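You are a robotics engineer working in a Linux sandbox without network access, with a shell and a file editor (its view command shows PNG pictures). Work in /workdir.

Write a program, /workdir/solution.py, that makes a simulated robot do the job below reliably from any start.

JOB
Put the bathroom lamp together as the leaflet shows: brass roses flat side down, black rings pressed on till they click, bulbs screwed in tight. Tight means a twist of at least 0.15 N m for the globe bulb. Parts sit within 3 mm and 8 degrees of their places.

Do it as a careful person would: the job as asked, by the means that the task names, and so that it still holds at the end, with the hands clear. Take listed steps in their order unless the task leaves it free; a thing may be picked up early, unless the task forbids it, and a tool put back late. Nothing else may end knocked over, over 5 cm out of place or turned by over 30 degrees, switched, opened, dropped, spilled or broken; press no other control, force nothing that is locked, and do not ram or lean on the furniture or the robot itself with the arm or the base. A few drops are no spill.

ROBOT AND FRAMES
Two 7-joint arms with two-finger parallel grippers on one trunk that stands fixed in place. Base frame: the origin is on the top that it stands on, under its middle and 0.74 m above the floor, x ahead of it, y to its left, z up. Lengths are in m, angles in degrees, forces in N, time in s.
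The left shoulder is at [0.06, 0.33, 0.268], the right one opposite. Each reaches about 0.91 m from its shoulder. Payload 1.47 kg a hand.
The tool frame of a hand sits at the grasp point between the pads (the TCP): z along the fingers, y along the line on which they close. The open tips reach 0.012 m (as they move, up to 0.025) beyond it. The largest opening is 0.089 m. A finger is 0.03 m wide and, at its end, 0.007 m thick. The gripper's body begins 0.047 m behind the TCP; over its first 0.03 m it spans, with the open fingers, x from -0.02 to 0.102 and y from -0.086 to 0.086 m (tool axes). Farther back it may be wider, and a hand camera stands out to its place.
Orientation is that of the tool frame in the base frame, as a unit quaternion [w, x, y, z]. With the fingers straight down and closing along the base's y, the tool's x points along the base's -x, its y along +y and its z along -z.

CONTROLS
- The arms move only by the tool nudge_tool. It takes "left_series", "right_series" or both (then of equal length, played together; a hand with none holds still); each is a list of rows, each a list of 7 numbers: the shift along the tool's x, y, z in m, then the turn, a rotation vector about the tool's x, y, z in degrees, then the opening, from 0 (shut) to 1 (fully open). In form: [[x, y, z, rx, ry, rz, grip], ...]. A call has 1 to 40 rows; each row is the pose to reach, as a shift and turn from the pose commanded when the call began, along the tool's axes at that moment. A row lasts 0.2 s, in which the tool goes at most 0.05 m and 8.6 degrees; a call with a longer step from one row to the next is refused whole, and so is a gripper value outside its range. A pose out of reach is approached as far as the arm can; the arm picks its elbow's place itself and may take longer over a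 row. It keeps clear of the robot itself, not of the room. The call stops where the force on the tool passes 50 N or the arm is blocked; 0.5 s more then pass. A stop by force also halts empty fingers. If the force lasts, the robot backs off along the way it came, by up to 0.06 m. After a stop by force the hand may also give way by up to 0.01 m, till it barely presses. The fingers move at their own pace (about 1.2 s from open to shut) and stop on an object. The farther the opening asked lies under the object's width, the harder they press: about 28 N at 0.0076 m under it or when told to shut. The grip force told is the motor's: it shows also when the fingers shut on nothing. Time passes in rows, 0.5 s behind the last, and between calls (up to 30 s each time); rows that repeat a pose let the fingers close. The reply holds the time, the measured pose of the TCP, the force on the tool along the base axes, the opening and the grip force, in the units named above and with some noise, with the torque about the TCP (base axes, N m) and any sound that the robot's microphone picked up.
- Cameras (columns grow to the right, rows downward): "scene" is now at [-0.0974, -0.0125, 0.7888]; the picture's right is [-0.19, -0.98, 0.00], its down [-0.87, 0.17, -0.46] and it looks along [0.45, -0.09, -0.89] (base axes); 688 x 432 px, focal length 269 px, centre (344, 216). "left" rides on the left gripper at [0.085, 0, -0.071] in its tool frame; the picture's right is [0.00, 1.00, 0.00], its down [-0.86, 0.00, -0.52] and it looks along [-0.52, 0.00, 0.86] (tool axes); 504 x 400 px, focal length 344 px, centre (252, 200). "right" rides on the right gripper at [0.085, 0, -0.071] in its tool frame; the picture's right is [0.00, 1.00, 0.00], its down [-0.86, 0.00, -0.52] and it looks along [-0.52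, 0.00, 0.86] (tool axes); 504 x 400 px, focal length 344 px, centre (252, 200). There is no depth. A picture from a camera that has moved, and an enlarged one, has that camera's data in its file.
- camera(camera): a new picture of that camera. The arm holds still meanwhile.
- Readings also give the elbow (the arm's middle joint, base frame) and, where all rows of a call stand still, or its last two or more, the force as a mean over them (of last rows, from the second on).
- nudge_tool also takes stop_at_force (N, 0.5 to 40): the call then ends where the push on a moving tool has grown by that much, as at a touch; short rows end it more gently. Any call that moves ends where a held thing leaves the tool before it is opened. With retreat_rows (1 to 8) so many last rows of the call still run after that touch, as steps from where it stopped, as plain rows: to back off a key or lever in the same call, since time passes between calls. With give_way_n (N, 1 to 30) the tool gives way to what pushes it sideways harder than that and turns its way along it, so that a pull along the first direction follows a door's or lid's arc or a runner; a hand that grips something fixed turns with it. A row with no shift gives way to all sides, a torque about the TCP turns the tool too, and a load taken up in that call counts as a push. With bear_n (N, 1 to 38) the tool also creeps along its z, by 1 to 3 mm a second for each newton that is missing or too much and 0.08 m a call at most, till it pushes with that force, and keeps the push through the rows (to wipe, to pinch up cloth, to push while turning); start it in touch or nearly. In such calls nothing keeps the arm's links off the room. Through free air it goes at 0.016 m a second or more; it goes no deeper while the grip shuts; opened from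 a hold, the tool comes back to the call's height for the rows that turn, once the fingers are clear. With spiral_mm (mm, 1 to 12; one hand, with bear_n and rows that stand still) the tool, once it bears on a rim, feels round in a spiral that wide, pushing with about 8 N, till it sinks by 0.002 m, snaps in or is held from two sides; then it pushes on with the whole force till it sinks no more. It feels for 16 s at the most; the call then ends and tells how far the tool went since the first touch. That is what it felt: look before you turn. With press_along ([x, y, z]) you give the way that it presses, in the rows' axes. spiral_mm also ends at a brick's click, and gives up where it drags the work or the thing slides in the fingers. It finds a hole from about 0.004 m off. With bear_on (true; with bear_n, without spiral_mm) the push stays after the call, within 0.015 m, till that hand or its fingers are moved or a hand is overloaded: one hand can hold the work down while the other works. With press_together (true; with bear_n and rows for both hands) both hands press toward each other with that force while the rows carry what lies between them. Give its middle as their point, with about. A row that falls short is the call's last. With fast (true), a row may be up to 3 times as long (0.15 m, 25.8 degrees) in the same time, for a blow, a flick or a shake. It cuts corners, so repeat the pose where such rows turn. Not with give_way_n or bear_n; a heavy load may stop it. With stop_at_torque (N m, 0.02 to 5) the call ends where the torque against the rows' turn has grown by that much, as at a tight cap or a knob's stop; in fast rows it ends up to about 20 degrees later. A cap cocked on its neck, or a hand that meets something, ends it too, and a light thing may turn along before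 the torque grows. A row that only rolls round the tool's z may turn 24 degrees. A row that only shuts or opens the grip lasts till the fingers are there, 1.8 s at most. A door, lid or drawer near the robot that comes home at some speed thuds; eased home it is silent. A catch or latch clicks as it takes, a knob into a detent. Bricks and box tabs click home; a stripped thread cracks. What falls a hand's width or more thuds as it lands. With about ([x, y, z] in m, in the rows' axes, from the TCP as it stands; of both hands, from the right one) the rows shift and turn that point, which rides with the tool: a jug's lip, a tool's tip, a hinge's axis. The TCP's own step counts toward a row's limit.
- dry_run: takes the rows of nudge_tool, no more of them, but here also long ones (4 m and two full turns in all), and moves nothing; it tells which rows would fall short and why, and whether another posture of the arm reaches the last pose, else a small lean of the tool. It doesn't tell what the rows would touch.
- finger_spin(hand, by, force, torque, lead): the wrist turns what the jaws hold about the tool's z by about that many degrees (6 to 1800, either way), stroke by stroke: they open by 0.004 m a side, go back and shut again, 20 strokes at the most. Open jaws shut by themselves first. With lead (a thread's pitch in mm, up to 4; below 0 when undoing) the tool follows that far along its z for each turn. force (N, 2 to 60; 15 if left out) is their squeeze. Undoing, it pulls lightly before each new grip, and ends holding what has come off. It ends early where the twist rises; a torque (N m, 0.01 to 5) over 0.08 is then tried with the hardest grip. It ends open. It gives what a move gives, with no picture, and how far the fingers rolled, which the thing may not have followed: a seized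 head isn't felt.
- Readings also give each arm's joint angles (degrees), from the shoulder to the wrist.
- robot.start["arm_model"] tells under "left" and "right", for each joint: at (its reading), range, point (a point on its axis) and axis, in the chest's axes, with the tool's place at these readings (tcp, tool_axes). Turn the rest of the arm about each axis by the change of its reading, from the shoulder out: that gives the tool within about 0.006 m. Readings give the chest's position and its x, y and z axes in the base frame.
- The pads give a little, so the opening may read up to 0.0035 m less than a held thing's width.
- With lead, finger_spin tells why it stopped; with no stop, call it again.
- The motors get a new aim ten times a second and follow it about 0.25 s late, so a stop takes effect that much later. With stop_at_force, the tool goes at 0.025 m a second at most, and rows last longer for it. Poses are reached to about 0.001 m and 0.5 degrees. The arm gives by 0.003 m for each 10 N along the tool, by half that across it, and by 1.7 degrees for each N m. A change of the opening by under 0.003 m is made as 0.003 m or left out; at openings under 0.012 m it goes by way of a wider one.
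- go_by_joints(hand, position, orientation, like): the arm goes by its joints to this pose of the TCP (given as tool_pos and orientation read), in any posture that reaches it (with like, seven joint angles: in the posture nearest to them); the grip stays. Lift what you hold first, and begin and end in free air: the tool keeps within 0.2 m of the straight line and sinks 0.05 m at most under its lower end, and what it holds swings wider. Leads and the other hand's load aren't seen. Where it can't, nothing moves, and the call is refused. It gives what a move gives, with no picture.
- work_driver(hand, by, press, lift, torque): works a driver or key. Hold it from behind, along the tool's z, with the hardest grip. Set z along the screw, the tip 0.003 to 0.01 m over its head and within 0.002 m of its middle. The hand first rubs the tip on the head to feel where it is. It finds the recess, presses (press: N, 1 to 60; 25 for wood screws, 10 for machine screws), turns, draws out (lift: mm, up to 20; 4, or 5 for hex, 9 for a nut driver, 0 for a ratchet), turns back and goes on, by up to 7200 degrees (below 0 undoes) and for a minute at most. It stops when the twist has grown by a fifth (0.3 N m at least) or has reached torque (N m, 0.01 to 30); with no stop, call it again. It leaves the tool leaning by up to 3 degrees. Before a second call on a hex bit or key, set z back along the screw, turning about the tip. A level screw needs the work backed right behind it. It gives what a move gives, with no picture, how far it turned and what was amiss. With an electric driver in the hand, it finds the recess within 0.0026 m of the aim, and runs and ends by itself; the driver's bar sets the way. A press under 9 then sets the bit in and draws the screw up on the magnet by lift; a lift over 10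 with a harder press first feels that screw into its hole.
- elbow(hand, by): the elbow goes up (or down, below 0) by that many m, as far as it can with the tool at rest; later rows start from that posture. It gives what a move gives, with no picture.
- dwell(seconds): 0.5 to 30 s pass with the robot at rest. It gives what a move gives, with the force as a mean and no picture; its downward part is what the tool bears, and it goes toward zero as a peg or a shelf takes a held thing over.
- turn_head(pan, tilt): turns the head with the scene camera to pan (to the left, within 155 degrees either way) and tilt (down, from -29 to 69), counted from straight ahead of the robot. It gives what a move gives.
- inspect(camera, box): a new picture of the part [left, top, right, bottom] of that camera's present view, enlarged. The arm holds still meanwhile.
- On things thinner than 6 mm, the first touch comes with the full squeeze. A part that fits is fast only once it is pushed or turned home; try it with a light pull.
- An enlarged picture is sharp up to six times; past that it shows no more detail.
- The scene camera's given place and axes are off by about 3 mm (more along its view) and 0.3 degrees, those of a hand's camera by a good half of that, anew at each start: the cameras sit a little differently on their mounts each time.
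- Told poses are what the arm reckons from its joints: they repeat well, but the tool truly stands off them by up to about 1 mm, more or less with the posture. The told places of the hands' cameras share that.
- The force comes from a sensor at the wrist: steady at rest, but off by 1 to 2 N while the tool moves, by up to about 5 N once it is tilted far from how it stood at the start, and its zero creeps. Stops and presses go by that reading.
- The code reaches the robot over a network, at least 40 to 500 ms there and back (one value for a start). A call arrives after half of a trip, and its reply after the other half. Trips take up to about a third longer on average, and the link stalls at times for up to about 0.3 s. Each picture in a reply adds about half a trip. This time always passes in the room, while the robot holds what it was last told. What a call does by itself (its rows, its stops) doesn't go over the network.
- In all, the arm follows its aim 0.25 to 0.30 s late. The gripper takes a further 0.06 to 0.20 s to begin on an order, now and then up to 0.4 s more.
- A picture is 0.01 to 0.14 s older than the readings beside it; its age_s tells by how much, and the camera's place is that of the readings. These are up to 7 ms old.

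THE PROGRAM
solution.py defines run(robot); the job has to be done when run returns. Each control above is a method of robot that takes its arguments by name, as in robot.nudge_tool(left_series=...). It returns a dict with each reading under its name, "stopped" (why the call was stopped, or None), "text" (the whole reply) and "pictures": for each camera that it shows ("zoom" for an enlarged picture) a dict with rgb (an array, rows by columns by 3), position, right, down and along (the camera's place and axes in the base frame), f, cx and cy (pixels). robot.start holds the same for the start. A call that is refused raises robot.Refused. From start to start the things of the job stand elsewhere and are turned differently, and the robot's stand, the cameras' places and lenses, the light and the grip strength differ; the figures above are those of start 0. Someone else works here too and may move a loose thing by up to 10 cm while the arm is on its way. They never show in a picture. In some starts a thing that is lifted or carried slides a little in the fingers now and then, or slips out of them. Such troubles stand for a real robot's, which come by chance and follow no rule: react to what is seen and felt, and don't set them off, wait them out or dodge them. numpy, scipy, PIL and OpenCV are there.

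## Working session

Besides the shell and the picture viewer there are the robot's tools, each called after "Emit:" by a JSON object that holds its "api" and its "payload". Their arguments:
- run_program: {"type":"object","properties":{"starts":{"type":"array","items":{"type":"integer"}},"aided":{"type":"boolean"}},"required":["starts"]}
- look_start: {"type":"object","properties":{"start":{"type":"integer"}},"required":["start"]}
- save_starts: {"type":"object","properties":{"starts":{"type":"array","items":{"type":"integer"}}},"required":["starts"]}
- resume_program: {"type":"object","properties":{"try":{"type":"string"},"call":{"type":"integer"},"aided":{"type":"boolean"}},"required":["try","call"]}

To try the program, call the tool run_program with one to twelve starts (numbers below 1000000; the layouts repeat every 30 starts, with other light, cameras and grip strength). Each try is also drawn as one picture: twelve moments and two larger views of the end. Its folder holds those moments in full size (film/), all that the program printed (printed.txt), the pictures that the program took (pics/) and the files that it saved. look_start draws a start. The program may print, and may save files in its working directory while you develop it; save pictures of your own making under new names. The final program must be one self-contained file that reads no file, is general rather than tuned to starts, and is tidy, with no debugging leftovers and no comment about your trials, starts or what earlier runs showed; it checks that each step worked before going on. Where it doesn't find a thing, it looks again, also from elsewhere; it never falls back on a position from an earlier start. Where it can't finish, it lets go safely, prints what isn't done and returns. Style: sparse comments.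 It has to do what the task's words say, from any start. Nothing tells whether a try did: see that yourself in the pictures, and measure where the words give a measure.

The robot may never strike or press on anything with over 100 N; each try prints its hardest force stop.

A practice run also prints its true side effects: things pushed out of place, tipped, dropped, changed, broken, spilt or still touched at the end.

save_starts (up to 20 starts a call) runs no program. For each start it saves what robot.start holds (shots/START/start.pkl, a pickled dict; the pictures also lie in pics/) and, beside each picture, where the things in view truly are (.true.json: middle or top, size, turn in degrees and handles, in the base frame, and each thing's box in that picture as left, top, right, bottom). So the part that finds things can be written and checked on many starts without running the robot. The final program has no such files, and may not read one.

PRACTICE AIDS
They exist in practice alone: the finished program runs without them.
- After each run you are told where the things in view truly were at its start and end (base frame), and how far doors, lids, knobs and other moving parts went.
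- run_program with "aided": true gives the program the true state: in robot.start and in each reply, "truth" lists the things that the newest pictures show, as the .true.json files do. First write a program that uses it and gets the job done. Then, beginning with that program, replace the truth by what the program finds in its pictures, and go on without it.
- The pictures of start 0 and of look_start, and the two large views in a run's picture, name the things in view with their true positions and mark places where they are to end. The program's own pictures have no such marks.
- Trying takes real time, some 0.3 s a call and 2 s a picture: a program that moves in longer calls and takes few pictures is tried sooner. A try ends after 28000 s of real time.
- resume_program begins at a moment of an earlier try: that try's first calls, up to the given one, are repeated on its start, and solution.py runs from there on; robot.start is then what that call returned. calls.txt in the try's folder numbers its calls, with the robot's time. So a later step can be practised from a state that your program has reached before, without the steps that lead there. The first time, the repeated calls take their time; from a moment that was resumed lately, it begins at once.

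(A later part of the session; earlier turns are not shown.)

```bash
cd /workdir; ls; ls runs | tail -5; wc -l dev/p_*.py; cat dev/build.sh
```

```text
dev
pics
runs
shots
solution.py
start0
019_start17
020_start17
021_start18
022_start18
022_start3
  208 dev/p_arm.py
   31 dev/p_dev.py
  196 dev/p_eyes.py
   58 dev/p_eyes_truth.py
  138 dev/p_head.py
  535 dev/p_job.py
   54 dev/p_kinds.py
  145 dev/p_room.py
  125 dev/p_view.py
 1490 total
cd /workdir/dev
if [ "$1" = final ]; then cat p_head.py p_kinds.py p_view.py p_arm.py p_room.py p_eyes.py p_job.py | grep -v '#dev$' > ../solution.py
else cat p_head.py p_kinds.py p_view.py p_arm.py p_room.py p_eyes.py p_dev.py p_job.py $1 > ../solution.py; fi
python3 -m pyflakes ../solution.py 2>/dev/null || python3 -c "import ast;ast.parse(open('/workdir/solution.py').read())"
```

```bash
cd /workdir; cat dev/p_head.py dev/p_kinds.py dev/p_view.py
```

```text
"""Assembles the bathroom lamp in the leaflet's order: roses, sleeves, locking rings, bulbs.

Everything is located with the hand cameras, by fitting the outlines of the round parts.
"""
from dataclasses import dataclass, field, replace
from functools import cached_property, lru_cache
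from itertools import islice

import cv2
import numpy as np
from scipy.optimize import minimize
from scipy.spatial.transform import Rotation

UP = np.array([0.0, 0.0, 1.0])
LEVEL = np.eye(3)[:2]
FULL_OPENING = 0.0888
SHOULDER = np.array([0.06, 0.33, 0.268])
CAMERA_MOUNT = np.array([0.085, 0.0, -0.071])
TRAY_FLOOR, TRAY_RIM, CUP_TOP, BAR_TOP, SOCKET_TOP = 0.005, 0.011, 0.021, 0.024, 0.070
BAR_HALF, SOCKET_PITCH = np.array([0.165, 0.038]), 0.110
LEAFLET_HALF, LEAFLET_HEIGHT, LEAFLET_DEPTH = 0.21, 0.265, 0.135


class Trouble(Exception):
    pass


class Missing(Trouble):
    pass


def unit(vector):
    return vector / (np.linalg.norm(vector, axis=-1, keepdims=True) + 1e-12)


def turn_about(axis, degrees):
    return Rotation.from_euler(axis, degrees, degrees=True).as_matrix()


def direction(tilt, heading):
    return turn_about("z", heading) @ turn_about("y", tilt) @ UP


def tilt_of(axis):
    return np.degrees(np.arccos(np.clip(axis[2], -1, 1)))


def heading_of(vector):
    return np.degrees(np.arctan2(vector[1], vector[0]))


def apart(a, b):
    return np.linalg.norm((a - b)[..., :2], axis=-1)


def grid(*axes):
    return np.stack(np.meshgrid(*axes, indexing="ij"), -1).reshape(-1, len(axes))


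def patch(reach, step):
    return grid(*[np.arange(-reach, reach + 1e-6, step)] * 2, [0.0])


class Solid:
    """A body of revolution, given by its section: (radius, height) in mm, counter-clockwise."""

    def __init__(self, section, creases):
        self.section = np.array(section) / 1000
        self.creases = np.array([point in creases for point in section])
        self.radius, self.height = self.section.max(0)
        self.raster = np.zeros((400, 140), np.uint8)
        cv2.fillPoly(self.raster, [np.round(self.section * 4000).astype(np.int32) + 4], 1)
        self.raster = cv2.erode(self.raster, np.ones((3, 3)))
        inner = grid(*[np.arange(-0.0255, 0.026, 0.003)] * 2, np.arange(0.002, self.height, self.height / 7))
        self.body = inner[self.contains(inner)]

    def standing_height(self, axis):
        """How high the foot is when the solid rests on a floor with its axis this way."""
        return np.max(self.section @ [np.hypot(*axis[:2]), -axis[2]])

    def placed(self, foot, axis):
        """Points all through the solid."""
        return foot + self.body @ (turn_about("z", heading_of(axis)) @ turn_about("y", tilt_of(axis))).T

    def contains(self, points):
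        r, z = np.hypot(points[..., 0], points[..., 1]), points[..., 2]
        return self.raster[np.clip(z * 4000 + 4.5, 0, 399).astype(int), np.clip(r * 4000 + 4.5, 0, 139).astype(int)] > 0

    def edges(self, foot, axis, eye, screens=()):
        """Points and tangents of the edges seen from the eye. Screens are (solid, height) on the same axis."""
        height = (eye - foot) @ axis
        out = eye - foot - height * axis
        distance = np.linalg.norm(out) + 1e-9
        frame = np.array([out / distance, np.cross(axis, out / distance), axis])
        r, z = self.section.T
        run = np.roll(self.section, -1, 0) - self.section
        nr, nz = run[:, 1], -run[:, 0]

        angles = (np.arange(48) + 0.5) * np.pi / 24
        faces = nr * (distance * np.cos(angles)[:, None] - r) + nz * (height - z) > 0
        before = np.roll(faces, 1, 1)
        convex = np.roll(run[:, 0], 1) * run[:, 1] > np.roll(run[:, 1], 1) * run[:, 0]
        spaced = np.arange(48)[:, None] % np.ceil(0.014 / (r + 1e-6)) == 0
        a, k = np.nonzero((((faces != before) & convex) | (faces & before & self.creases)) & spaced & (r > 0))
        cos, sin = np.cos(angles[a]), np.sin(angles[a])
        points, tangents = [np.c_[r[k] * cos, r[k] * sin, z[k]]], [np.c_[-sin, cos, 0 * cos]]

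        for k in np.nonzero(nr > 0)[0]:
            cos = (nr[k] * r[k] + nz[k] * (z[k] - height)) / (nr[k] * distance)
            if abs(cos) < 1:
                length = np.linalg.norm(run[k]) * distance / np.hypot(distance, height)
                count = round(length / 0.0025)
                along = self.section[k] + (np.arange(count)[:, None] + 0.5) / max(count, 1) * run[k]
                for sin in np.sqrt(1 - cos ** 2) * np.array([1, -1]):
                    spread = np.array([[cos, sin, 0], [0, 0, 1]])
                    points.append(along @ spread)
                    tangents.append(np.tile(unit(run[k]) @ spread, (count, 1)))

        points, tangents = np.vstack(points), np.vstack(tangents)
        rays = points + np.arange(0.001, 0.07, 0.002)[:, None, None] * unit([distance, 0, height] - points)
        seen = ~np.any([solid.contains(rays - rise * UP).any(0) for solid, rise in ((self, 0), *screens)], 0)
        return foot + points[seen] @ frame, tangents[seen] @ frame



class Panel:
    """A flat face with straight edges, given by its corners. Its axis is level and tells how it is turned."""

    def __init__(self, *corners):
        sides = [np.linspace(a, b, int(np.linalg.norm(np.subtract(a, b)) / 0.008))
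                 for a, b in zip(corners, corners[1:] + corners[:1])]
        self.corners = np.array(corners)
        self.points = np.vstack([side[1:-1] for side in sides])
        self.tangents = np.vstack([unit(side[2:] - side[:-2]) for side in sides])

    def edges(self, foot, axis, *_):
        frame = np.array([axis, np.cross(UP, axis), UP])
        return foot + self.points @ frame, self.tangents @ frame


BAR = Panel(*[(*BAR_HALF * signs, BAR_TOP) for signs in ((-1, -1), (1, -1), (1, 1), (-1, 1))])
LEAFLET = Panel((0, -LEAFLET_HALF, 0), (0, LEAFLET_HALF, 0),
                (LEAFLET_DEPTH, LEAFLET_HALF, LEAFLET_HEIGHT), (LEAFLET_DEPTH, -LEAFLET_HALF, LEAFLET_HEIGHT))
SOCKET = Solid([(0, 0), (13.5, 0), (13.5, 44.5), (12, 46), (9.25, 46), (7.5, 43), (7.5, 20), (0, 20)],
               creases=[(9.25, 46)])
GLOBE = [(22.6 * np.cos(a), 57.5 + 22.6 * np.sin(a)) for a in np.radians(np.linspace(-30, 90, 9))]


@dataclass(frozen=True, eq=False)
class Kind:
    name: str
    solid: Solid
    seat: float         # height of its foot on the lamp
    engaged: float      # height of its foot below which it is safely on the socket
    waist: float        # where it is gripped, above its foot
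    depth: float        # how far the fingertips should reach past the waist
    squeeze: float
    tilts: tuple        # in which it can come to rest, the likeliest first
    red: tuple          # range of its red level
    blueness: tuple     # range of its blue over its red

    @property
    def radius(self):
        return self.solid.radius

    @property
    def height(self):
        return self.solid.height

    def rests(self, count):
        """Its axis in the likeliest ways to lie."""
        headings = range(0, 180 if self is SLEEVE else 360, 12)
        return [direction(tilt, heading) for tilt in self.tilts[:count] for heading in (headings if tilt % 180 else [0])]


ROSE = Kind("rose", Solid([(15.6, 0), (26, 0), (26, 7.3), (25.6, 9.1), (24.4, 10.9), (22.7, 12.2), (19.8, 13),
                           (14.2, 13), (14.3, 2.1)], creases=[(15.6, 0), (26, 0), (14.2, 13)]),
            seat=0.024, engaged=0.045, waist=0.005, depth=0.0075, squeeze=0.008,
            tilts=(0, 180, 90), red=(80, 270), blueness=(0.0, 0.68))
SLEEVE = Kind("sleeve", Solid([(15.5, 0), (18.8, 0), (18.8, 26), (15.5, 26)],
                              creases=[(15.5, 0), (18.8, 0), (18.8, 26), (15.5, 26)]),
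              seat=0.037, engaged=0.055, waist=0.013, depth=0.009, squeeze=0.008,
              tilts=(0, 90), red=(90, 270), blueness=(0.5, 1.08))
RING = Kind("ring", Solid([(15.5, 0), (20, 0), (20, 9.5), (19.1, 10.3), (11.2, 10.3), (10.8, 5.5), (14.5, 4.5)],
                          creases=[(15.5, 0), (20, 0), (19.1, 10.3), (11.2, 10.3)]),
            seat=0.064, engaged=0.0675, waist=0.005, depth=0.0045, squeeze=0.008,
            tilts=(0, 180, 90), red=(0, 160), blueness=(0.65, 1.22))
BULB = Kind("bulb", Solid([(0, 0), (3.4, 0), (6.8, 1.7), (6.8, 19.2), (10.5, 29), (15, 38), *GLOBE],
                          creases=[(6.8, 19.2)]),
            seat=0.0505, engaged=0.063, waist=0.0575, depth=0.0156, squeeze=0.005,
            tilts=(0, 74.5), red=(150, 270), blueness=(0.74, 1.12))
KINDS = (ROSE, SLEEVE, RING, BULB)


class View:
    """A hand camera's picture, prepared for matching outlines against its colour edges."""

    def __init__(self, picture, shift, hidden):
        self.rgb = picture["rgb"]
        self.eye = np.array(picture["position"]) + shift
        self.axes = np.array([picture["right"], picture["down"], picture["along"]])
        self.focal, self.centre = picture["f"], np.array([picture["cx"], picture["cy"]]) - 0.5
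        self.open = np.ones(self.rgb.shape[:2], np.uint8)
        for corners in hidden:
            cv2.fillConvexPoly(self.open, cv2.convexHull(np.round(self.project(corners)).astype(np.int32)), 0)
        self.open = cv2.erode(self.open, np.ones((7, 7)))
        self.open[[0, -1]] = self.open[:, [0, -1]] = 0

        levels, around = (cv2.GaussianBlur(self.rgb.astype(np.float32), (0, 0), sigma) for sigma in (0.9, 4.0))
        self.blueness = np.where(self.open, (levels[..., 2] + 8) / (levels[..., 0] + 8), np.float32(np.nan))
        gx, gy = (cv2.Sobel(levels, -1, dx, 1 - dx, scale=0.125) / (around + 25) for dx in (1, 0))
        xx, yy, xy = (gx * gx).sum(2), (gy * gy).sum(2), (gx * gy).sum(2)
        self.tensor = np.dstack([xx, 2 * xy, yy]) * self.open[..., None]
        self.field = np.dstack([xx - yy, 2 * xy]) * (self.open / (xx + yy + 0.03 ** 2))[..., None].astype(np.float32)

    def project(self, points):
        local = (points - self.eye) @ self.axes.T
        return self.centre + self.focal * local[..., :2] / np.maximum(local[..., 2:], 0.01)

    def slid_to(self, point, height):
        """The point on the same line of sight at this height."""
        return self.eye + (point - self.eye) * (height - self.eye[2]) / (point[2] - self.eye[2])

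    def sample(self, image, points):
        pixels = np.atleast_3d(self.project(points).T).T.astype(np.float32)
        return cv2.remap(image, pixels, None, cv2.INTER_LINEAR).reshape(*points.shape[:-1], -1)

    def normals(self, points, tangents):
        du, dv = unit(self.project(points + 1e-4 * tangents) - self.project(points)).T
        return -dv, du

    def match(self, points, tangents, shifts=np.zeros((1, 3))):
        """For each shift, how well these edges agree in direction with the picture's (1 at best)."""
        if len(points) < 8:
            return np.zeros(len(shifts))
        nx, ny = self.normals(points, tangents)
        moved = points + shifts[:, None]
        agreement = (self.sample(self.field, moved) * np.c_[nx * nx - ny * ny, 2 * nx * ny]).sum((1, 2))
        return agreement / np.maximum(self.sample(self.open, moved).sum((1, 2)), 0.8 * len(points))

    def match_panel(self, panel, foot, axis, shifts):
        """As match, plus how much of the rim parts something paler inside from the wood outside."""
        points, tangents = panel.edges(foot, axis)
        inward = points.mean(0) - points
        inward = 0.007 * unit(inward - tangents * (inward * tangents).sum(1, keepdims=True))
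        inside, outside = (self.sample(self.blueness, points + side + shifts[:, None]) for side in (inward, -inward))
        contrast = np.nan_to_num(np.clip((inside - outside) / 0.1, -1, 1)).mean((1, 2))
        return self.match(points, tangents, shifts) + contrast

    def has_colour(self, kind, foot, axis):
        points = kind.solid.placed(foot, axis)
        red, blueness = self.sample(self.rgb, points)[:, 0], self.sample(self.blueness, points)[:, 0]
        seen = np.isfinite(blueness) & (self.sample(self.open, points)[:, 0] > 0)
        fits = (kind.red[0] <= red) & (red <= kind.red[1]) & (kind.blueness[0] < blueness) & (blueness < kind.blueness[1])
        glare = (red > 235) & (kind is ROSE)
        return seen.mean() > 0.5 and (fits | glare)[seen].mean() > (0.75 if kind is BULB else 0.5)

    def score(self, solid, foot, axis, screens=()):
        """As match, but for the worst-borne-out direction of edges, so that a straight edge can't pass for a part."""
        points, tangents = solid.edges(foot, axis, self.eye, screens)
        if len(points) < 8:
            return 0.0
        nx, ny = self.normals(points, tangents)
        doubled = np.c_[nx * nx - ny * ny, 2 * nx * ny]
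        angles = np.arange(8) * np.pi / 4
        weights = 1 + np.c_[np.cos(angles), np.sin(angles)] @ doubled.T
        agreement = weights @ (self.sample(self.field, points) * doubled).sum(1)
        return np.min(agreement / np.maximum(weights @ self.sample(self.open, points)[:, 0], 0.7 * weights.sum(1)))

    def best_shift(self, solid, foot, axis, shifts, screens=()):
        scores = self.match(*solid.edges(foot, axis, self.eye, screens), shifts)
        return scores.max(), foot + shifts[scores.argmax()]

    def shows(self, point, margin=0):
        pixel = self.project(point)
        return np.all(pixel > -margin) and np.all(pixel < np.array(self.open.shape[::-1]) + margin)

    def shows_all(self, points):
        return self.sample(self.open, points).mean() > 0.95

    def sweep(self, solid, axis, height, least):
        """All places on the table where the solid, with its foot at this height, matches at least so well."""
        found, shifts = [], patch(0.025, 0.0025)
        for tile in grid(np.arange(0.0, 0.7, 0.05), np.arange(-0.65, 0.66, 0.05), [height]):
            if self.shows(tile + 0.7 * solid.height * axis, 10):
                score, foot = self.best_shift(solid, tile, axis, shifts)
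                if score > least:
                    found.append((score, foot))
        return found

    def refine(self, solid, foot, axis, slides, turns=(), pivot=0.0, screens=()):
        """Slides the solid along, and turns it about, the given directions to where its edges are sharpest."""
        slides, turns = np.reshape(slides, (-1, 3)), np.reshape(turns, (-1, 3))
        for size in (1.0, 0.4):
            points, tangents = solid.edges(foot, axis, self.eye, screens)
            if len(points) < 8:
                break
            nx, ny = self.normals(points, tangents)
            across, middle = np.c_[nx * nx, nx * ny, ny * ny], foot + pivot * axis

            def motion(x):
                turn = cv2.Rodrigues(0.03 * x[len(slides):] @ turns)[0]
                return turn, middle - turn @ middle + 0.001 * x[:len(slides)] @ slides

            def dullness(x):
                turn, shift = motion(x)
                energy = (self.sample(self.tensor, points @ turn.T + shift) * across).sum(1)
                return -np.mean(np.abs(energy) ** 0.25)

            count = len(slides) + len(turns)
            simplex = np.vstack([np.zeros(count), size * np.eye(count)])
            best = minimize(dullness, simplex[0], method="Nelder-Mead",
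                            options={"initial_simplex": simplex, "xatol": 0.02, "fatol": 1.0})
            turn, shift = motion(best.x)
            foot, axis = turn @ foot + shift, turn @ axis
        return foot, axis
```

```bash
cd /workdir; cat dev/p_arm.py dev/p_room.py
```

```text
def tip_reach(width):
    """How far the fingertips reach past the TCP at this opening."""
    side = 0.0355 - (FULL_OPENING - width) / 2
    return np.sqrt(0.055 ** 2 - side ** 2) - 0.030


def box_points(*spans, step=0.015):
    return grid(*[np.linspace(a, b, 1 + int(np.ceil((b - a) / step))) for a, b in spans])


def finger_boxes(opening):
    """Boxes (x, y, z spans in the tool frame) that hold one finger and its knuckle."""
    tip, pad = tip_reach(opening), opening / 2
    return [((-0.016, 0.016), (pad, pad + 0.011), (tip - 0.045, tip - 0.015)),
            ((-0.016, 0.016), (pad, pad + 0.034), (tip - 0.07, tip - 0.045)),
            ((-0.0155, 0.0155), (pad, pad + 0.008), (tip - 0.015, tip))]


@lru_cache
def hand_points(opening, shut_to=None):
    """Points that fill the fingers, on their way from one opening to the other, the body, camera and wrist."""
    shut_to = shut_to or opening
    half = [box_points(*box) for box in finger_boxes(opening)[:2]]
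    half += [box_points((-0.0155, 0.0155), (shut_to / 2, opening / 2 + 0.008), [tip_reach(shut_to)] * 2, step=0.008),
             box_points((-0.02, 0.02), (0, 0.086), (-0.11, -0.052), step=0.022),
             box_points((0.02, 0.104), (0, 0.026), (-0.1, -0.044)),
             box_points((-0.045, 0.045), (0.02, 0.055), (-0.25, -0.08), step=0.025)]
    return np.vstack([*half, np.vstack(half) * [1, -1, 1]])


@dataclass(frozen=True, eq=False)
class Pose:
    """A TCP place with the fingers down, leaning about the closing axis (camera up) and canted sideways."""
    pos: np.ndarray
    yaw: float
    lean: float = 0.0
    cant: float = 0.0

    @property
    def angles(self):
        return np.array([self.yaw, self.lean, self.cant])

    @cached_property
    def rot(self):
        return Rotation.from_euler("ZYX", self.angles + [0, 180, 0], degrees=True).as_matrix()

    def place(self, points):
        return self.pos + points @ self.rot.T

    def shifted(self, by):
        return replace(self, pos=self.pos + by)

    def about(self, point):
        """The pose that has this point of the tool where this one has the TCP."""
        return self.shifted(-self.rot @ point)

    def at_height(self, z):
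        return self.shifted((z - self.pos[2]) * UP)

    def towards(self, other, part):
        return Pose(self.pos + part * (other.pos - self.pos), *(self.angles + part * (other.angles - self.angles)))

    def twist_from(self, rot):
        return np.degrees(Rotation.from_matrix(rot.T @ self.rot).magnitude())


class Arm:
    def __init__(self, robot, name):
        self.robot, self.name = robot, name
        self.side = 1 if name == "left" else -1
        self.shoulder = SHOULDER * [1, self.side, 1]
        self.mount_error = np.zeros(3)
        self.reply = robot.start
        self.opening = FULL_OPENING
        self.hold = None
        self.snapped = False
        self.sync_with_wrist()

    def read(self, what):
        return np.array(self.reply[f"{self.name}_{what}"], float)

    def measured(self):
        w, x, y, z = self.read("orientation")
        return self.read("tool_pos"), Rotation.from_quat([x, y, z, w]).as_matrix()

    def resync(self, poses):
        """Goes on from where the tool really is, which is near one of these poses."""
        pos, self.rot = self.measured()
        self.pose = replace(min(poses, key=lambda pose: pose.twist_from(self.rot)), pos=pos)

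    def sync_with_wrist(self):
        """Counts the yaw's whole turns from the last joint, so that no later move winds it past its stop."""
        pos, rot = self.measured()
        yaw = heading_of(rot[:, 1]) - 90
        rough = self.bearing(pos) + self.side * (self.read("joint angles")[6] + 180)
        self.resync([Pose(pos, yaw + 360 * round((rough - yaw) / 360))])

    def bearing(self, place):
        return heading_of(place - self.shoulder)

    def yaws(self, place):
        """The yaws that the last joint allows at this place."""
        return [self.bearing(place) + self.side * turn for turn in range(25, 340, 10)]

    def wrist_room(self, pose):
        """The wrist's distance from the shoulder; the elbow can't fold it under about 0.135 m."""
        along = pose.rot[:, 2]
        flange = pose.pos - 0.2467 * along - self.shoulder
        outward = flange * [1, 1, 0]
        return np.linalg.norm(flange - 0.076 * unit(outward - along * (outward @ along)))

    def row(self, pose):
        shift = self.rot.T @ (pose.pos - self.pose.pos)
        turn = Rotation.from_matrix(self.rot.T @ pose.rot).as_rotvec(degrees=True)
        return [float(v) for v in (*shift, *turn, np.clip(self.opening / FULL_OPENING, 0, 1))]

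    def steps(self, path, step, turn=7.5):
        poses, last = [], self.pose
        for goal in path:
            angle = np.abs(goal.angles - last.angles).sum()
            count = int(np.ceil(max(np.linalg.norm(goal.pos - last.pos) / step, angle / turn, 1)))
            poses += [last.towards(goal, k / count) for k in range(1, count + 1)]
            last = goal
        return poses

    def move(self, *path, step=0.04, rest=0, **options):
        """Follows the path; tells whether its end was reached without a stop."""
        twist = self.pose.twist_from(self.rot)
        poses = [self.pose] * int(0.8 < twist < 8) + self.steps(path, step) + [path[-1]] * rest
        while poses:
            count = 1
            while count < min(len(poses), 40) and np.abs(poses[count].angles - self.pose.angles).sum() < 150:
                count += 1
            batch, poses = poses[:count], poses[count:]
            self.reply = self.robot.nudge_tool(**{f"{self.name}_series": [self.row(p) for p in batch]}, **options)
            self.snapped |= "snap" in self.reply["text"]
            if not self.arrived([self.pose, *batch]):
                if 'by as much as was asked' not in self.reply['text']: note('  !!', self.read('joint angles'), [l[:200] for l in self.reply['text'].split('\n') if not l.startswith(('left_','right_','chest','clock','left joints','right joints'))])  #dev
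                return False
        return True

    def arrived(self, poses):
        self.pose, self.rot = poses[-1], poses[-1].rot
        pos, rot = self.measured()
        miss = np.linalg.norm(pos - self.pose.pos) - 0.0005 * np.linalg.norm(self.read("ft_force"))
        twist = self.pose.twist_from(rot)
        if self.reply["stopped"] or miss > 0.0025 or twist > 1.5:
            self.resync([a.towards(b, part) for a, b in zip(poses, poses[1:]) for part in np.linspace(0, 1, 11)])
        return not self.reply["stopped"] and miss < 0.006 and twist < 3

    def can_follow(self, *path):
        rows = [self.row(p) for p in self.steps(path, 0.1, 24.0)][:40]
        return "every row is in reach" in self.robot.dry_run(**{f"{self.name}_series": rows})["text"]

    def grip(self, opening):
        self.opening = opening
        return self.move(self.pose)

    def grips(self, kind):
        return abs(self.read("width") - 2 * kind.radius) < 0.0034

    @property
    def loaded(self):
        return self.read("width") > self.opening + 0.0015

    def spin(self, **options):
        self.reply = self.robot.finger_spin(hand=self.name, **options)
        self.opening = float(self.read("width"))
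        self.sync_with_wrist()
        return self.reply["stopped"] or ""

    def straighten(self):
        """Brings the elbow back over the arm; out to the side it runs the shoulder into its stop."""
        if abs(self.read("joint angles")[2]) > 15:
            self.reply = self.robot.elbow(hand=self.name, by=0.3)
            self.resync([self.pose])

    def swing_to(self, pose):
        """Goes there by the joints, in the plain elbow-up posture."""
        bearing = self.bearing(pose.pos)
        like = [-self.side * bearing, -35, 0, 130, 0, 80, self.side * (pose.yaw - bearing) - 180]
        x, y, z, w = Rotation.from_matrix(pose.rot).as_quat()
        self.reply = self.robot.go_by_joints(hand=self.name, position=[float(v) for v in pose.pos],
                                             orientation=[float(v) for v in (w, x, y, z)],
                                             like=[float(v) for v in like])
        return self.arrived([self.pose, pose])

    def shoot(self):
        reply = self.robot.camera(camera=self.name)
        dev_save(self, reply)  #dev
        return Shot(self, reply["pictures"][self.name], *self.measured(), float(self.read("width")))


@dataclass
class Shot:
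    """A hand camera's picture with the hand's state at that moment."""
    arm: Arm
    picture: dict
    pos: np.ndarray
    rot: np.ndarray
    width: float

    def view(self, hidden=(), past_fingers=True):
        fingers = [self.pos + (grid(*box) * [1, side, 1]) @ self.rot.T
                   for box in finger_boxes(self.width) for side in (1, -1) if past_fingers]
        return View(self.picture, self.rot @ self.arm.mount_error, [*fingers, *hidden])


@dataclass(eq=False)
class Block:
    """An upright prism over a rectangle with rounded corners; a hollow one is only its wall."""
    centre: np.ndarray
    top: float
    rounding: float = 0.0
    half: tuple = (0.0, 0.0)
    heading: float = 0.0
    hollow: bool = False

    def beside(self, points):
        cos, sin = np.cos(np.radians(self.heading)), np.sin(np.radians(self.heading))
        x, y = points[..., 0] - self.centre[0], points[..., 1] - self.centre[1]
        x, y = np.abs(x * cos + y * sin) - self.half[0], np.abs(y * cos - x * sin) - self.half[1]
        out = np.hypot(np.maximum(x, 0), np.maximum(y, 0)) - self.rounding
        return np.maximum(out, -0.005 - np.maximum(x, y)) if self.hollow else out

    def distance(self, points):
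        return np.hypot(np.maximum(self.beside(points), 0), np.maximum(points[:, 2] - self.top, 0)).min()


@dataclass(eq=False)
class Part:
    kind: Kind
    foot: np.ndarray
    axis: np.ndarray
    score: float = 0.0

    @property
    def waist(self):
        return self.foot + self.kind.waist * self.axis

    @property
    def lying(self):
        return abs(self.axis[2]) < 0.6

    @property
    def seated(self):
        slack = 0.004 if self.kind in (RING, BULB) else 0.009
        return self.foot[2] < self.kind.seat + slack and tilt_of(self.axis) < 7

    @cached_property
    def block(self):
        radius, height, level = self.kind.radius, self.kind.height, np.hypot(*self.axis[:2])
        return Block(self.foot + height / 2 * self.axis, self.foot[2] + self.kind.solid.standing_height(-self.axis),
                     radius * abs(self.axis[2]), (height / 2 * level, radius * level), heading_of(self.axis))

    def overlaps(self, other):
        middles = [(part.waist, part.block.centre) for part in (self, other)]
        return any(apart(a, b) < 0.022 for a in middles[0] for b in middles[1])


@dataclass(eq=False)
class Socket:
    place: np.ndarray
    fitted: list = field(default_factory=list)

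    def at(self, height):
        return np.array([*self.place[:2], height])

    @property
    def stack(self):
        return [(SOCKET, BAR_TOP)] + [(kind.solid, kind.seat) for kind in self.fitted]

    @property
    def blocks(self):
        return [Block(self.place, height + solid.height, solid.radius) for solid, height in self.stack]

    def screens(self, solid, height):
        return [(other, level - height) for other, level in self.stack if other is not solid]

    @property
    def landmark(self):
        """What shows the socket's place best: the ring and the bulb hide the socket itself."""
        return self.stack[-1 if RING in self.fitted else 0]


@dataclass(eq=False)
class Hold:
    """A part in the hand: its foot and axis in the tool frame, and the pose in which it was taken."""
    kind: Kind
    foot: np.ndarray
    axis: np.ndarray
    taken: Pose

    @property
    def waist(self):
        return self.foot + self.kind.waist * self.axis

    @property
    def slant(self):
        return tilt_of(-self.axis)

    @property
    def flipped(self):
        return self.slant > 130

    def pose(self, foot, yaw):
        """The tool's pose that stands the part upright at this place."""
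        x, y, z = self.axis
        return Pose(foot, yaw, np.degrees(np.arcsin(x)), np.degrees(np.arctan2(-y, -z))).about(self.foot)

    def points(self):
        across = unit(np.cross(self.axis, [0, 1, 0]))
        rim = [np.cos(a) * across + np.sin(a) * np.cross(self.axis, across) for a in np.arange(10) * np.pi / 5]
        return self.foot + np.array([r * out + z * self.axis for r, z in self.kind.solid.section for out in rim])


class Room:
    """What is known to stand on the table."""

    def __init__(self):
        self.parts, self.sockets, self.trays, self.cups = [], [], [], []
        self.bar = self.leaflet = None

    def loose(self, kind):
        return [part for part in self.parts if part.kind is kind]

    def wanting(self, kind):
        return [socket for socket in self.sockets if kind not in socket.fitted]

    def floor(self, place):
        return max((block.top for block in (*self.trays, self.bar) if block.beside(place) <= 0), default=0.0)

    def lift_needed(self, points, blocks=()):
        """How far these points have to rise to clear the low things, and the given ones, under them."""
        points = points[points[:, 2] < points[:, 2].min() + 0.06]
        rims = [replace(tray, top=TRAY_RIM, hollow=True) for tray in self.trays]
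        tops = [np.where(block.beside(points) < 0.002, block.top, 0.0)
                for block in (*self.trays, *rims, *self.cups, self.bar, *blocks)]
        return np.max(np.max(tops, 0) + 0.001 - points[:, 2])

    def gap(self, poses, points, ignore=None):
        """The least distance between these tool points and the parts, the sockets or the leaflet."""
        points = np.vstack([pose.place(points) for pose in poses])
        blocks = [part.block for part in self.parts if part is not ignore]
        blocks += [block for socket in self.sockets if socket is not ignore for block in socket.blocks]
        foot, heading = self.leaflet
        behind, aside, z = ((points - foot) @ turn_about("z", heading)).T
        face = (z * LEAFLET_DEPTH - behind * LEAFLET_HEIGHT) / np.hypot(LEAFLET_DEPTH, LEAFLET_HEIGHT)
        leaflet = np.max([face, np.abs(aside) - LEAFLET_HALF, z - LEAFLET_HEIGHT, behind - 0.2], 0).min()
        low = points[z < max(z.min(), 0.16) + 0.001]
        return min(leaflet - 0.004, *(block.distance(low) for block in blocks))
```

```bash
cd /workdir; cat dev/p_eyes.py dev/p_dev.py
```

```text
class Eyes:
    """Turns the hand cameras' pictures into what the room holds."""

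    def __init__(self, room):
        self.room = room
        self.phantoms = []

    def find_trays(self, views):
        table = grid(np.arange(0, 0.7, 0.002), np.arange(-0.65, 0.65, 0.002), [TRAY_RIM]).reshape(350, -1, 3)
        blue = np.any([view.sample(view.blueness, table) > 1.13 for view in views], 0).astype(np.uint8)
        blue = cv2.morphologyEx(blue, cv2.MORPH_OPEN, np.ones((2, 2)))
        for outline in cv2.findContours(blue, cv2.RETR_EXTERNAL, cv2.CHAIN_APPROX_SIMPLE)[0]:
            centre, size, heading = cv2.minAreaRect(table[outline[:, 0, 1], outline[:, 0, 0], :2].astype(np.float32))
            if np.abs(np.sort(size) - [0.19, 0.28]).max() < 0.02:
                tray = Block(np.array(centre), TRAY_FLOOR, 0.0, np.where(np.array(size) > 0.235, 0.14, 0.095), heading)
                self.room.trays = [old for old in self.room.trays if old.beside(tray.centre) > 0.05] + [tray]
        return len(self.room.trays) == 2

    def find_panel(self, views, panel, places, headings, shifts):
        fits = []
        for place in places:
            for heading in headings:
                scores = sum(view.match_panel(panel, place, direction(90, heading), shifts) for view in views)
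                fits.append((scores.max(), place + shifts[scores.argmax()], heading))
        return max(fits, key=lambda fit: fit[0])

    def find_leaflet(self, views):
        places = grid(np.arange(0.35, 0.66, 0.1), np.arange(-0.2, 0.21, 0.1), [0.0])
        _, foot, heading = self.find_panel(views, LEAFLET, places, range(-12, 13, 3), patch(0.048, 0.006))
        score, *leaflet = self.find_panel(views, LEAFLET, [foot], heading + np.arange(-3, 4), patch(0.01, 0.002))
        note('leaflet', score, *leaflet)  #dev
        if score > 0.6:
            self.room.leaflet = leaflet
        return score > 0.6

    def find_sockets(self, views):
        """Takes each likely socket for the middle one, and keeps that which the bar and both others bear out."""
        sockets = self.room.sockets or [Socket(np.zeros(3)) for _ in range(3)]
        solid, height = sockets[1].landmark
        marks = sorted((mark for view in views for mark in view.sweep(solid, UP, height, 0.35)), key=lambda m: -m[0])
        fits = []
        for _, middle in marks[:16]:
            score, _, heading = self.find_panel(views, BAR, [middle * [1, 1, 0]], range(0, 180, 2), np.zeros((1, 3)))
            along = direction(90, heading)
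            along *= 1 if along @ (sockets[2].place - sockets[0].place) >= 0 else -1
            seen = [max((self.sight(view, Socket(middle + k * SOCKET_PITCH * along, socket.fitted))
                         for view in views), key=lambda fit: fit[0]) for k, socket in zip((-1, 0, 1), sockets)]
            fits.append((score + sum(fit[0] for fit in seen), seen))
        _, seen = max(fits, key=lambda fit: fit[0], default=(0, [(0, None)]))
        note('sockets', [round(float(f[0]), 2) for f in sorted(fits, key=lambda f: -f[0])[:5]], *[x for f in seen for x in f])  #dev
        if min(score for score, _ in seen) < 0.5:
            return False
        for socket, (_, place) in zip(sockets, seen):
            socket.place = place
        self.room.sockets = sockets
        self.room.bar = Block(sockets[1].place, BAR_TOP, 0.0, BAR_HALF, heading_of(sockets[2].place - sockets[0].place))
        return True

    def sight(self, view, socket):
        """How well, and where exactly, the view shows this socket."""
        solid, height = socket.landmark
        screens = socket.screens(solid, height)
        if not view.shows(socket.at(height + solid.height)):
            return 0.0, socket.place
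        _, foot = view.best_shift(solid, socket.at(height), UP, patch(0.012, 0.0008), screens)
        foot, _ = view.refine(solid, foot, UP, LEVEL, screens=screens)
        return view.score(solid, foot, UP, screens), foot

    def calibrate(self, shots, socket):
        """Finds how the camera sits off its told place from the way one socket seems to move between views."""
        for _ in range(3):
            rows, places = [], []
            for shot in shots:
                view = shot.view()
                score, place = self.sight(view, socket)
                if score < 0.5:
                    note('calibration score', score)  #dev
                    return False
                ray = place + (0.06 - place[2]) * UP - view.eye
                rows.append(np.c_[np.eye(2), ((np.outer(ray / ray[2], UP) - np.eye(3)) @ shot.rot)[:2]])
                places.append(place[:2])
            solution = np.linalg.lstsq(np.vstack(rows), np.concatenate(places), rcond=None)[0]
            shots[0].arm.mount_error += solution[2:]
        note('calibrated', shots[0].arm.name, shots[0].arm.mount_error, solution, 1000 * (np.vstack(rows) @ solution - np.concatenate(places)))  #dev
        socket.place = np.array([*solution[:2], BAR_TOP])
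        return np.linalg.norm(shots[0].arm.mount_error) < 0.02

    def settle(self, view, kind, foot, axis):
        """The part fitted near there, resting on whatever floor is at that place."""
        waist = foot + kind.waist * axis
        height = self.room.floor(waist) + kind.solid.standing_height(axis) + kind.waist * axis[2]
        foot = view.slid_to(waist, height) - kind.waist * axis
        foot, axis = view.refine(kind.solid, foot, axis, LEVEL, [UP] if abs(axis[2]) < 0.6 else [], kind.waist)
        return Part(kind, foot, axis, view.score(kind.solid, foot, axis) * view.has_colour(kind, foot, axis))

    def scan(self, shot, sought=None, rests=2):
        """Renews the list of loose parts within this picture. Only the sought kind is looked for in other poses."""
        foot, heading = self.room.leaflet
        stacks = [solid.placed(socket.at(z), UP) for socket in self.room.sockets for solid, z in socket.stack]
        view, found = shot.view([foot + LEAFLET.corners @ turn_about("z", heading).T, *stacks]), []
        for kind in filter(self.room.wanting, KINDS):
            rough = [Part(kind, foot, axis, score) for axis in kind.rests(rests if kind is sought else 1)
                     for score, foot in view.sweep(kind.solid, axis, kind.solid.standing_height(axis) + 0.003, 0.35)
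                     if view.has_colour(kind, foot, axis)]
            found += [self.settle(view, kind, part.foot, part.axis) for part in distinct(rough)]
        unseen = [part for part in self.room.parts if not view.shows_all(part.kind.solid.placed(part.foot, part.axis))
                  or part.kind is not sought and part.lying]
        self.room.parts = distinct([*filter(self.plausible, found), *unseen])
        for part in self.room.loose(BULB):
            if not part.lying and all(apart(cup.centre, part.foot) > 0.03 for cup in self.room.cups):
                self.room.cups.append(Block(part.foot, CUP_TOP, 0.013))
        note('scan', dev_report(self.room))  #dev

    def plausible(self, part):
        doubted = any(part.kind is phantom.kind and part.overlaps(phantom) for phantom in self.phantoms)
        return (part.score > (0.72 if doubted else 0.45)
                and min(apart(part.waist, SHOULDER * [1, side, 1]) for side in (1, -1)) > 0.075
                and min(apart(part.waist, socket.place) for socket in self.room.sockets) > 0.025
                and (part.kind is not BULB or part.lying or self.room.floor(part.foot) == TRAY_FLOOR))

    def examine(self, shot, part):
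        """The part as it is seen from close by, or None if it isn't there."""
        view, kind, floor = shot.view(), part.kind, self.room.floor(part.waist)
        fits = []
        for axis in kind.rests(3 if part.lying else 2):
            foot = (part.waist - kind.waist * axis) * [1, 1, 0] + (floor + kind.solid.standing_height(axis)) * UP
            fits.append((*view.best_shift(kind.solid, foot, axis, patch(0.015, 0.001)), axis))
        fits = [self.settle(view, kind, foot, axis) for _, foot, axis in sorted(fits, key=lambda fit: -fit[0])[:4]]
        seen = max(fits, key=lambda fit: fit.score)
        if not seen.lying and kind is not BULB:
            tipped = max((self.free_fit(view, fit) for fit in fits if not fit.lying), key=lambda fit: fit.score)
            note('  tipped', tipped.score, tilt_of(tipped.axis), tipped.foot - seen.foot)  #dev
            if tipped.score > seen.score + 0.1:
                seen = tipped
        note('  examine', [round(float(f.score), 2) for f in fits], seen.foot, seen.axis, dev_error(seen))  #dev
        return seen if seen.score > 0.5 else None

    def free_fit(self, view, part):
        """The part fitted in all ways, for when it may lie across or hang on something."""
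        kind, fits = part.kind, []
        shifts = grid(*[np.arange(-0.006, 0.0061, 0.0015)] * 2, np.arange(-0.004, 0.0121, 0.002))
        for lean in [UP] + [direction(tilt, heading) for tilt in (10, 22) for heading in range(0, 360, 40)]:
            axis = lean * np.sign(part.axis[2])
            fits.append((*view.best_shift(kind.solid, part.waist - kind.waist * axis, axis, shifts), axis))
        _, foot, axis = max(fits, key=lambda fit: fit[0])
        foot, axis = view.refine(kind.solid, foot, axis, np.eye(3), LEVEL, kind.waist)
        return Part(kind, foot, axis, view.score(kind.solid, foot, axis) * view.has_colour(kind, foot, axis))

    def check_hold(self, shot, hold):
        """Brings the hold up to date with how the part sits in the fingers; tells whether it is seen there."""
        view, kind, rot = shot.view(past_fingers=False), hold.kind, shot.rot
        solid, middle = kind.solid, shot.pos + rot @ (hold.foot + kind.height / 2 * hold.axis)

        def fit(axis, shifts, slides, turns=()):
            _, foot = view.best_shift(solid, middle - kind.height / 2 * axis, axis, shifts)
            foot, axis = view.refine(solid, foot, axis, slides, turns, kind.waist)
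            return Part(kind, foot, axis, view.score(solid, foot, axis))

        axis, span, play = rot @ hold.axis, np.arange(-0.014, 0.0141, 0.001), [-0.001, 0, 0.001]
        seen = fit(axis, grid(span, play) @ [axis, rot[:, 1]], [axis, rot[:, 1]])
        first = seen  #dev
        others = [fit(way * rot @ turn_about("y", turn) @ hold.axis, grid(span, play, span) @ rot.T, rot.T, rot.T[:2])
                  for way in ((1, -1) if kind in (ROSE, RING) else (1,)) for turn in (0, -12, 12, -25, 25)]
        other = max(others, key=lambda part: part.score)
        if other.score > seen.score + 0.07:
            seen = other
            if abs(seen.axis @ axis) > np.cos(np.radians(1.5 if kind is BULB else 4)):
                seen.axis = np.sign(seen.axis @ axis) * axis
        note('  hold', first.score, (first.foot - shot.pos) @ rot - hold.foot, 'free', other.score, (other.foot - shot.pos) @ rot - hold.foot, np.degrees(np.arccos(other.axis @ rot @ hold.axis)), dev_error(seen))  #dev
        if seen.score > 0.4:
            hold.foot, hold.axis = (seen.foot - shot.pos) @ rot, seen.axis @ rot
        return seen.score > 0.4

    def part_on(self, shot, socket, kind):
        """The part of this kind that is on the socket, seated or not; None if there is none."""
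        view, solid = shot.view(), kind.solid
        shifts = grid(*[np.arange(-0.001, 0.0011, 0.001)] * 2, np.arange(-0.002, 0.002, 0.0005))
        _, foot = max((view.best_shift(solid, socket.at(z), UP, shifts, socket.screens(solid, z))
                       for z in np.arange(kind.seat, SOCKET_TOP + 0.003, 0.004)), key=lambda fit: fit[0])
        screens = socket.screens(solid, foot[2])
        foot, _ = view.refine(solid, foot, UP, np.eye(3), screens=screens)
        seen = Part(kind, foot, UP, view.score(solid, foot, UP, screens) * view.has_colour(kind, foot, UP))
        if seen.score < 0.55:
            seen = self.free_fit(view, Part(kind, socket.at(max(kind.seat + 0.008, 0.064)), UP))
        note('  on socket', seen.score, seen.foot - socket.at(kind.seat), tilt_of(seen.axis), dev_error(seen))  #dev
        return seen if seen.score >= 0.55 else None


def distinct(parts):
    kept = []
    for part in sorted(parts, key=lambda part: -part.score):
        if not any(part.overlaps(other) for other in kept):
            kept.append(part)
    return kept


# ---- dev logging
import pickle, sys
LOG=[]; TRUTH=[]
TN={'rose':'lamp rose','sleeve':'fluted sleeve','ring':'locking ring','bulb':'globe bulb'}
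NOTES=open('out.txt','w',buffering=1)
def note(*a): print(*[np.round(x,4).tolist() if isinstance(x,(np.ndarray,float,np.floating)) else x for x in a],file=NOTES)
def dev_save(arm, reply):
    n=len(LOG); tag=sys._getframe(2).f_code.co_name; pic=reply['pictures'][arm.name]
    TRUTH[:]=reply.get('truth') or []
    cv2.imwrite(f'd{n:03d}_{tag}.png', pic['rgb'][...,::-1])
    pos,rot=arm.measured(); h=arm.hold
    LOG.append(dict(file=f'd{n:03d}_{tag}.png',tag=tag,arm=arm.name,pos=pos,rot=rot,width=float(arm.read('width')),truth=list(TRUTH),delta=arm.mount_error.copy(),
        hold=h and (h.kind.name,h.foot,h.axis),sockets=[(s.place,[k.name for k in s.fitted]) for s in JOB[0].room.sockets],pic={k:v for k,v in pic.items() if k!='rgb'}))
    pickle.dump(LOG,open('log.pkl','wb')); note(f'  [d{n:03d} {tag}]')
JOB=[]
def dev_error(p):
    T=[t for t in TRUTH if t['name']==TN[p.kind.name]]
    if not T: return ''
    t=min(T,key=lambda t:np.linalg.norm(p.block.centre-t['centre']))
    return 'ERR %s tilt %.0f/%.0f'%(((p.block.centre-t['centre'])*1000).round(1).tolist(),tilt_of(p.axis),t['tilt'])
def dev_report(room):
    return ' | '.join(k.name+' '+' '.join('%.2f@%.3f,%.3f%s'%(p.score,*p.waist[:2],'' if p.axis[2]>.9 else '/%.0f'%tilt_of(p.axis)) for p in room.loose(k)) for k in KINDS)
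def dev_text(arm): return [l[:200] for l in arm.reply['text'].split('\n') if not l.startswith(('left_','right_','chest','clock'))]
def dev_socket(place):
    for t in TRUTH:
        if t['name']=='lamp bar':
            d=[place[:2]-t['centre'][:2]-k*.11*direction(90,t['yaw'])[:2] for k in(-1,0,1)]
            return 'ERR %s'%(min(d,key=np.linalg.norm)*1000).round(1).tolist()
    return ''
```

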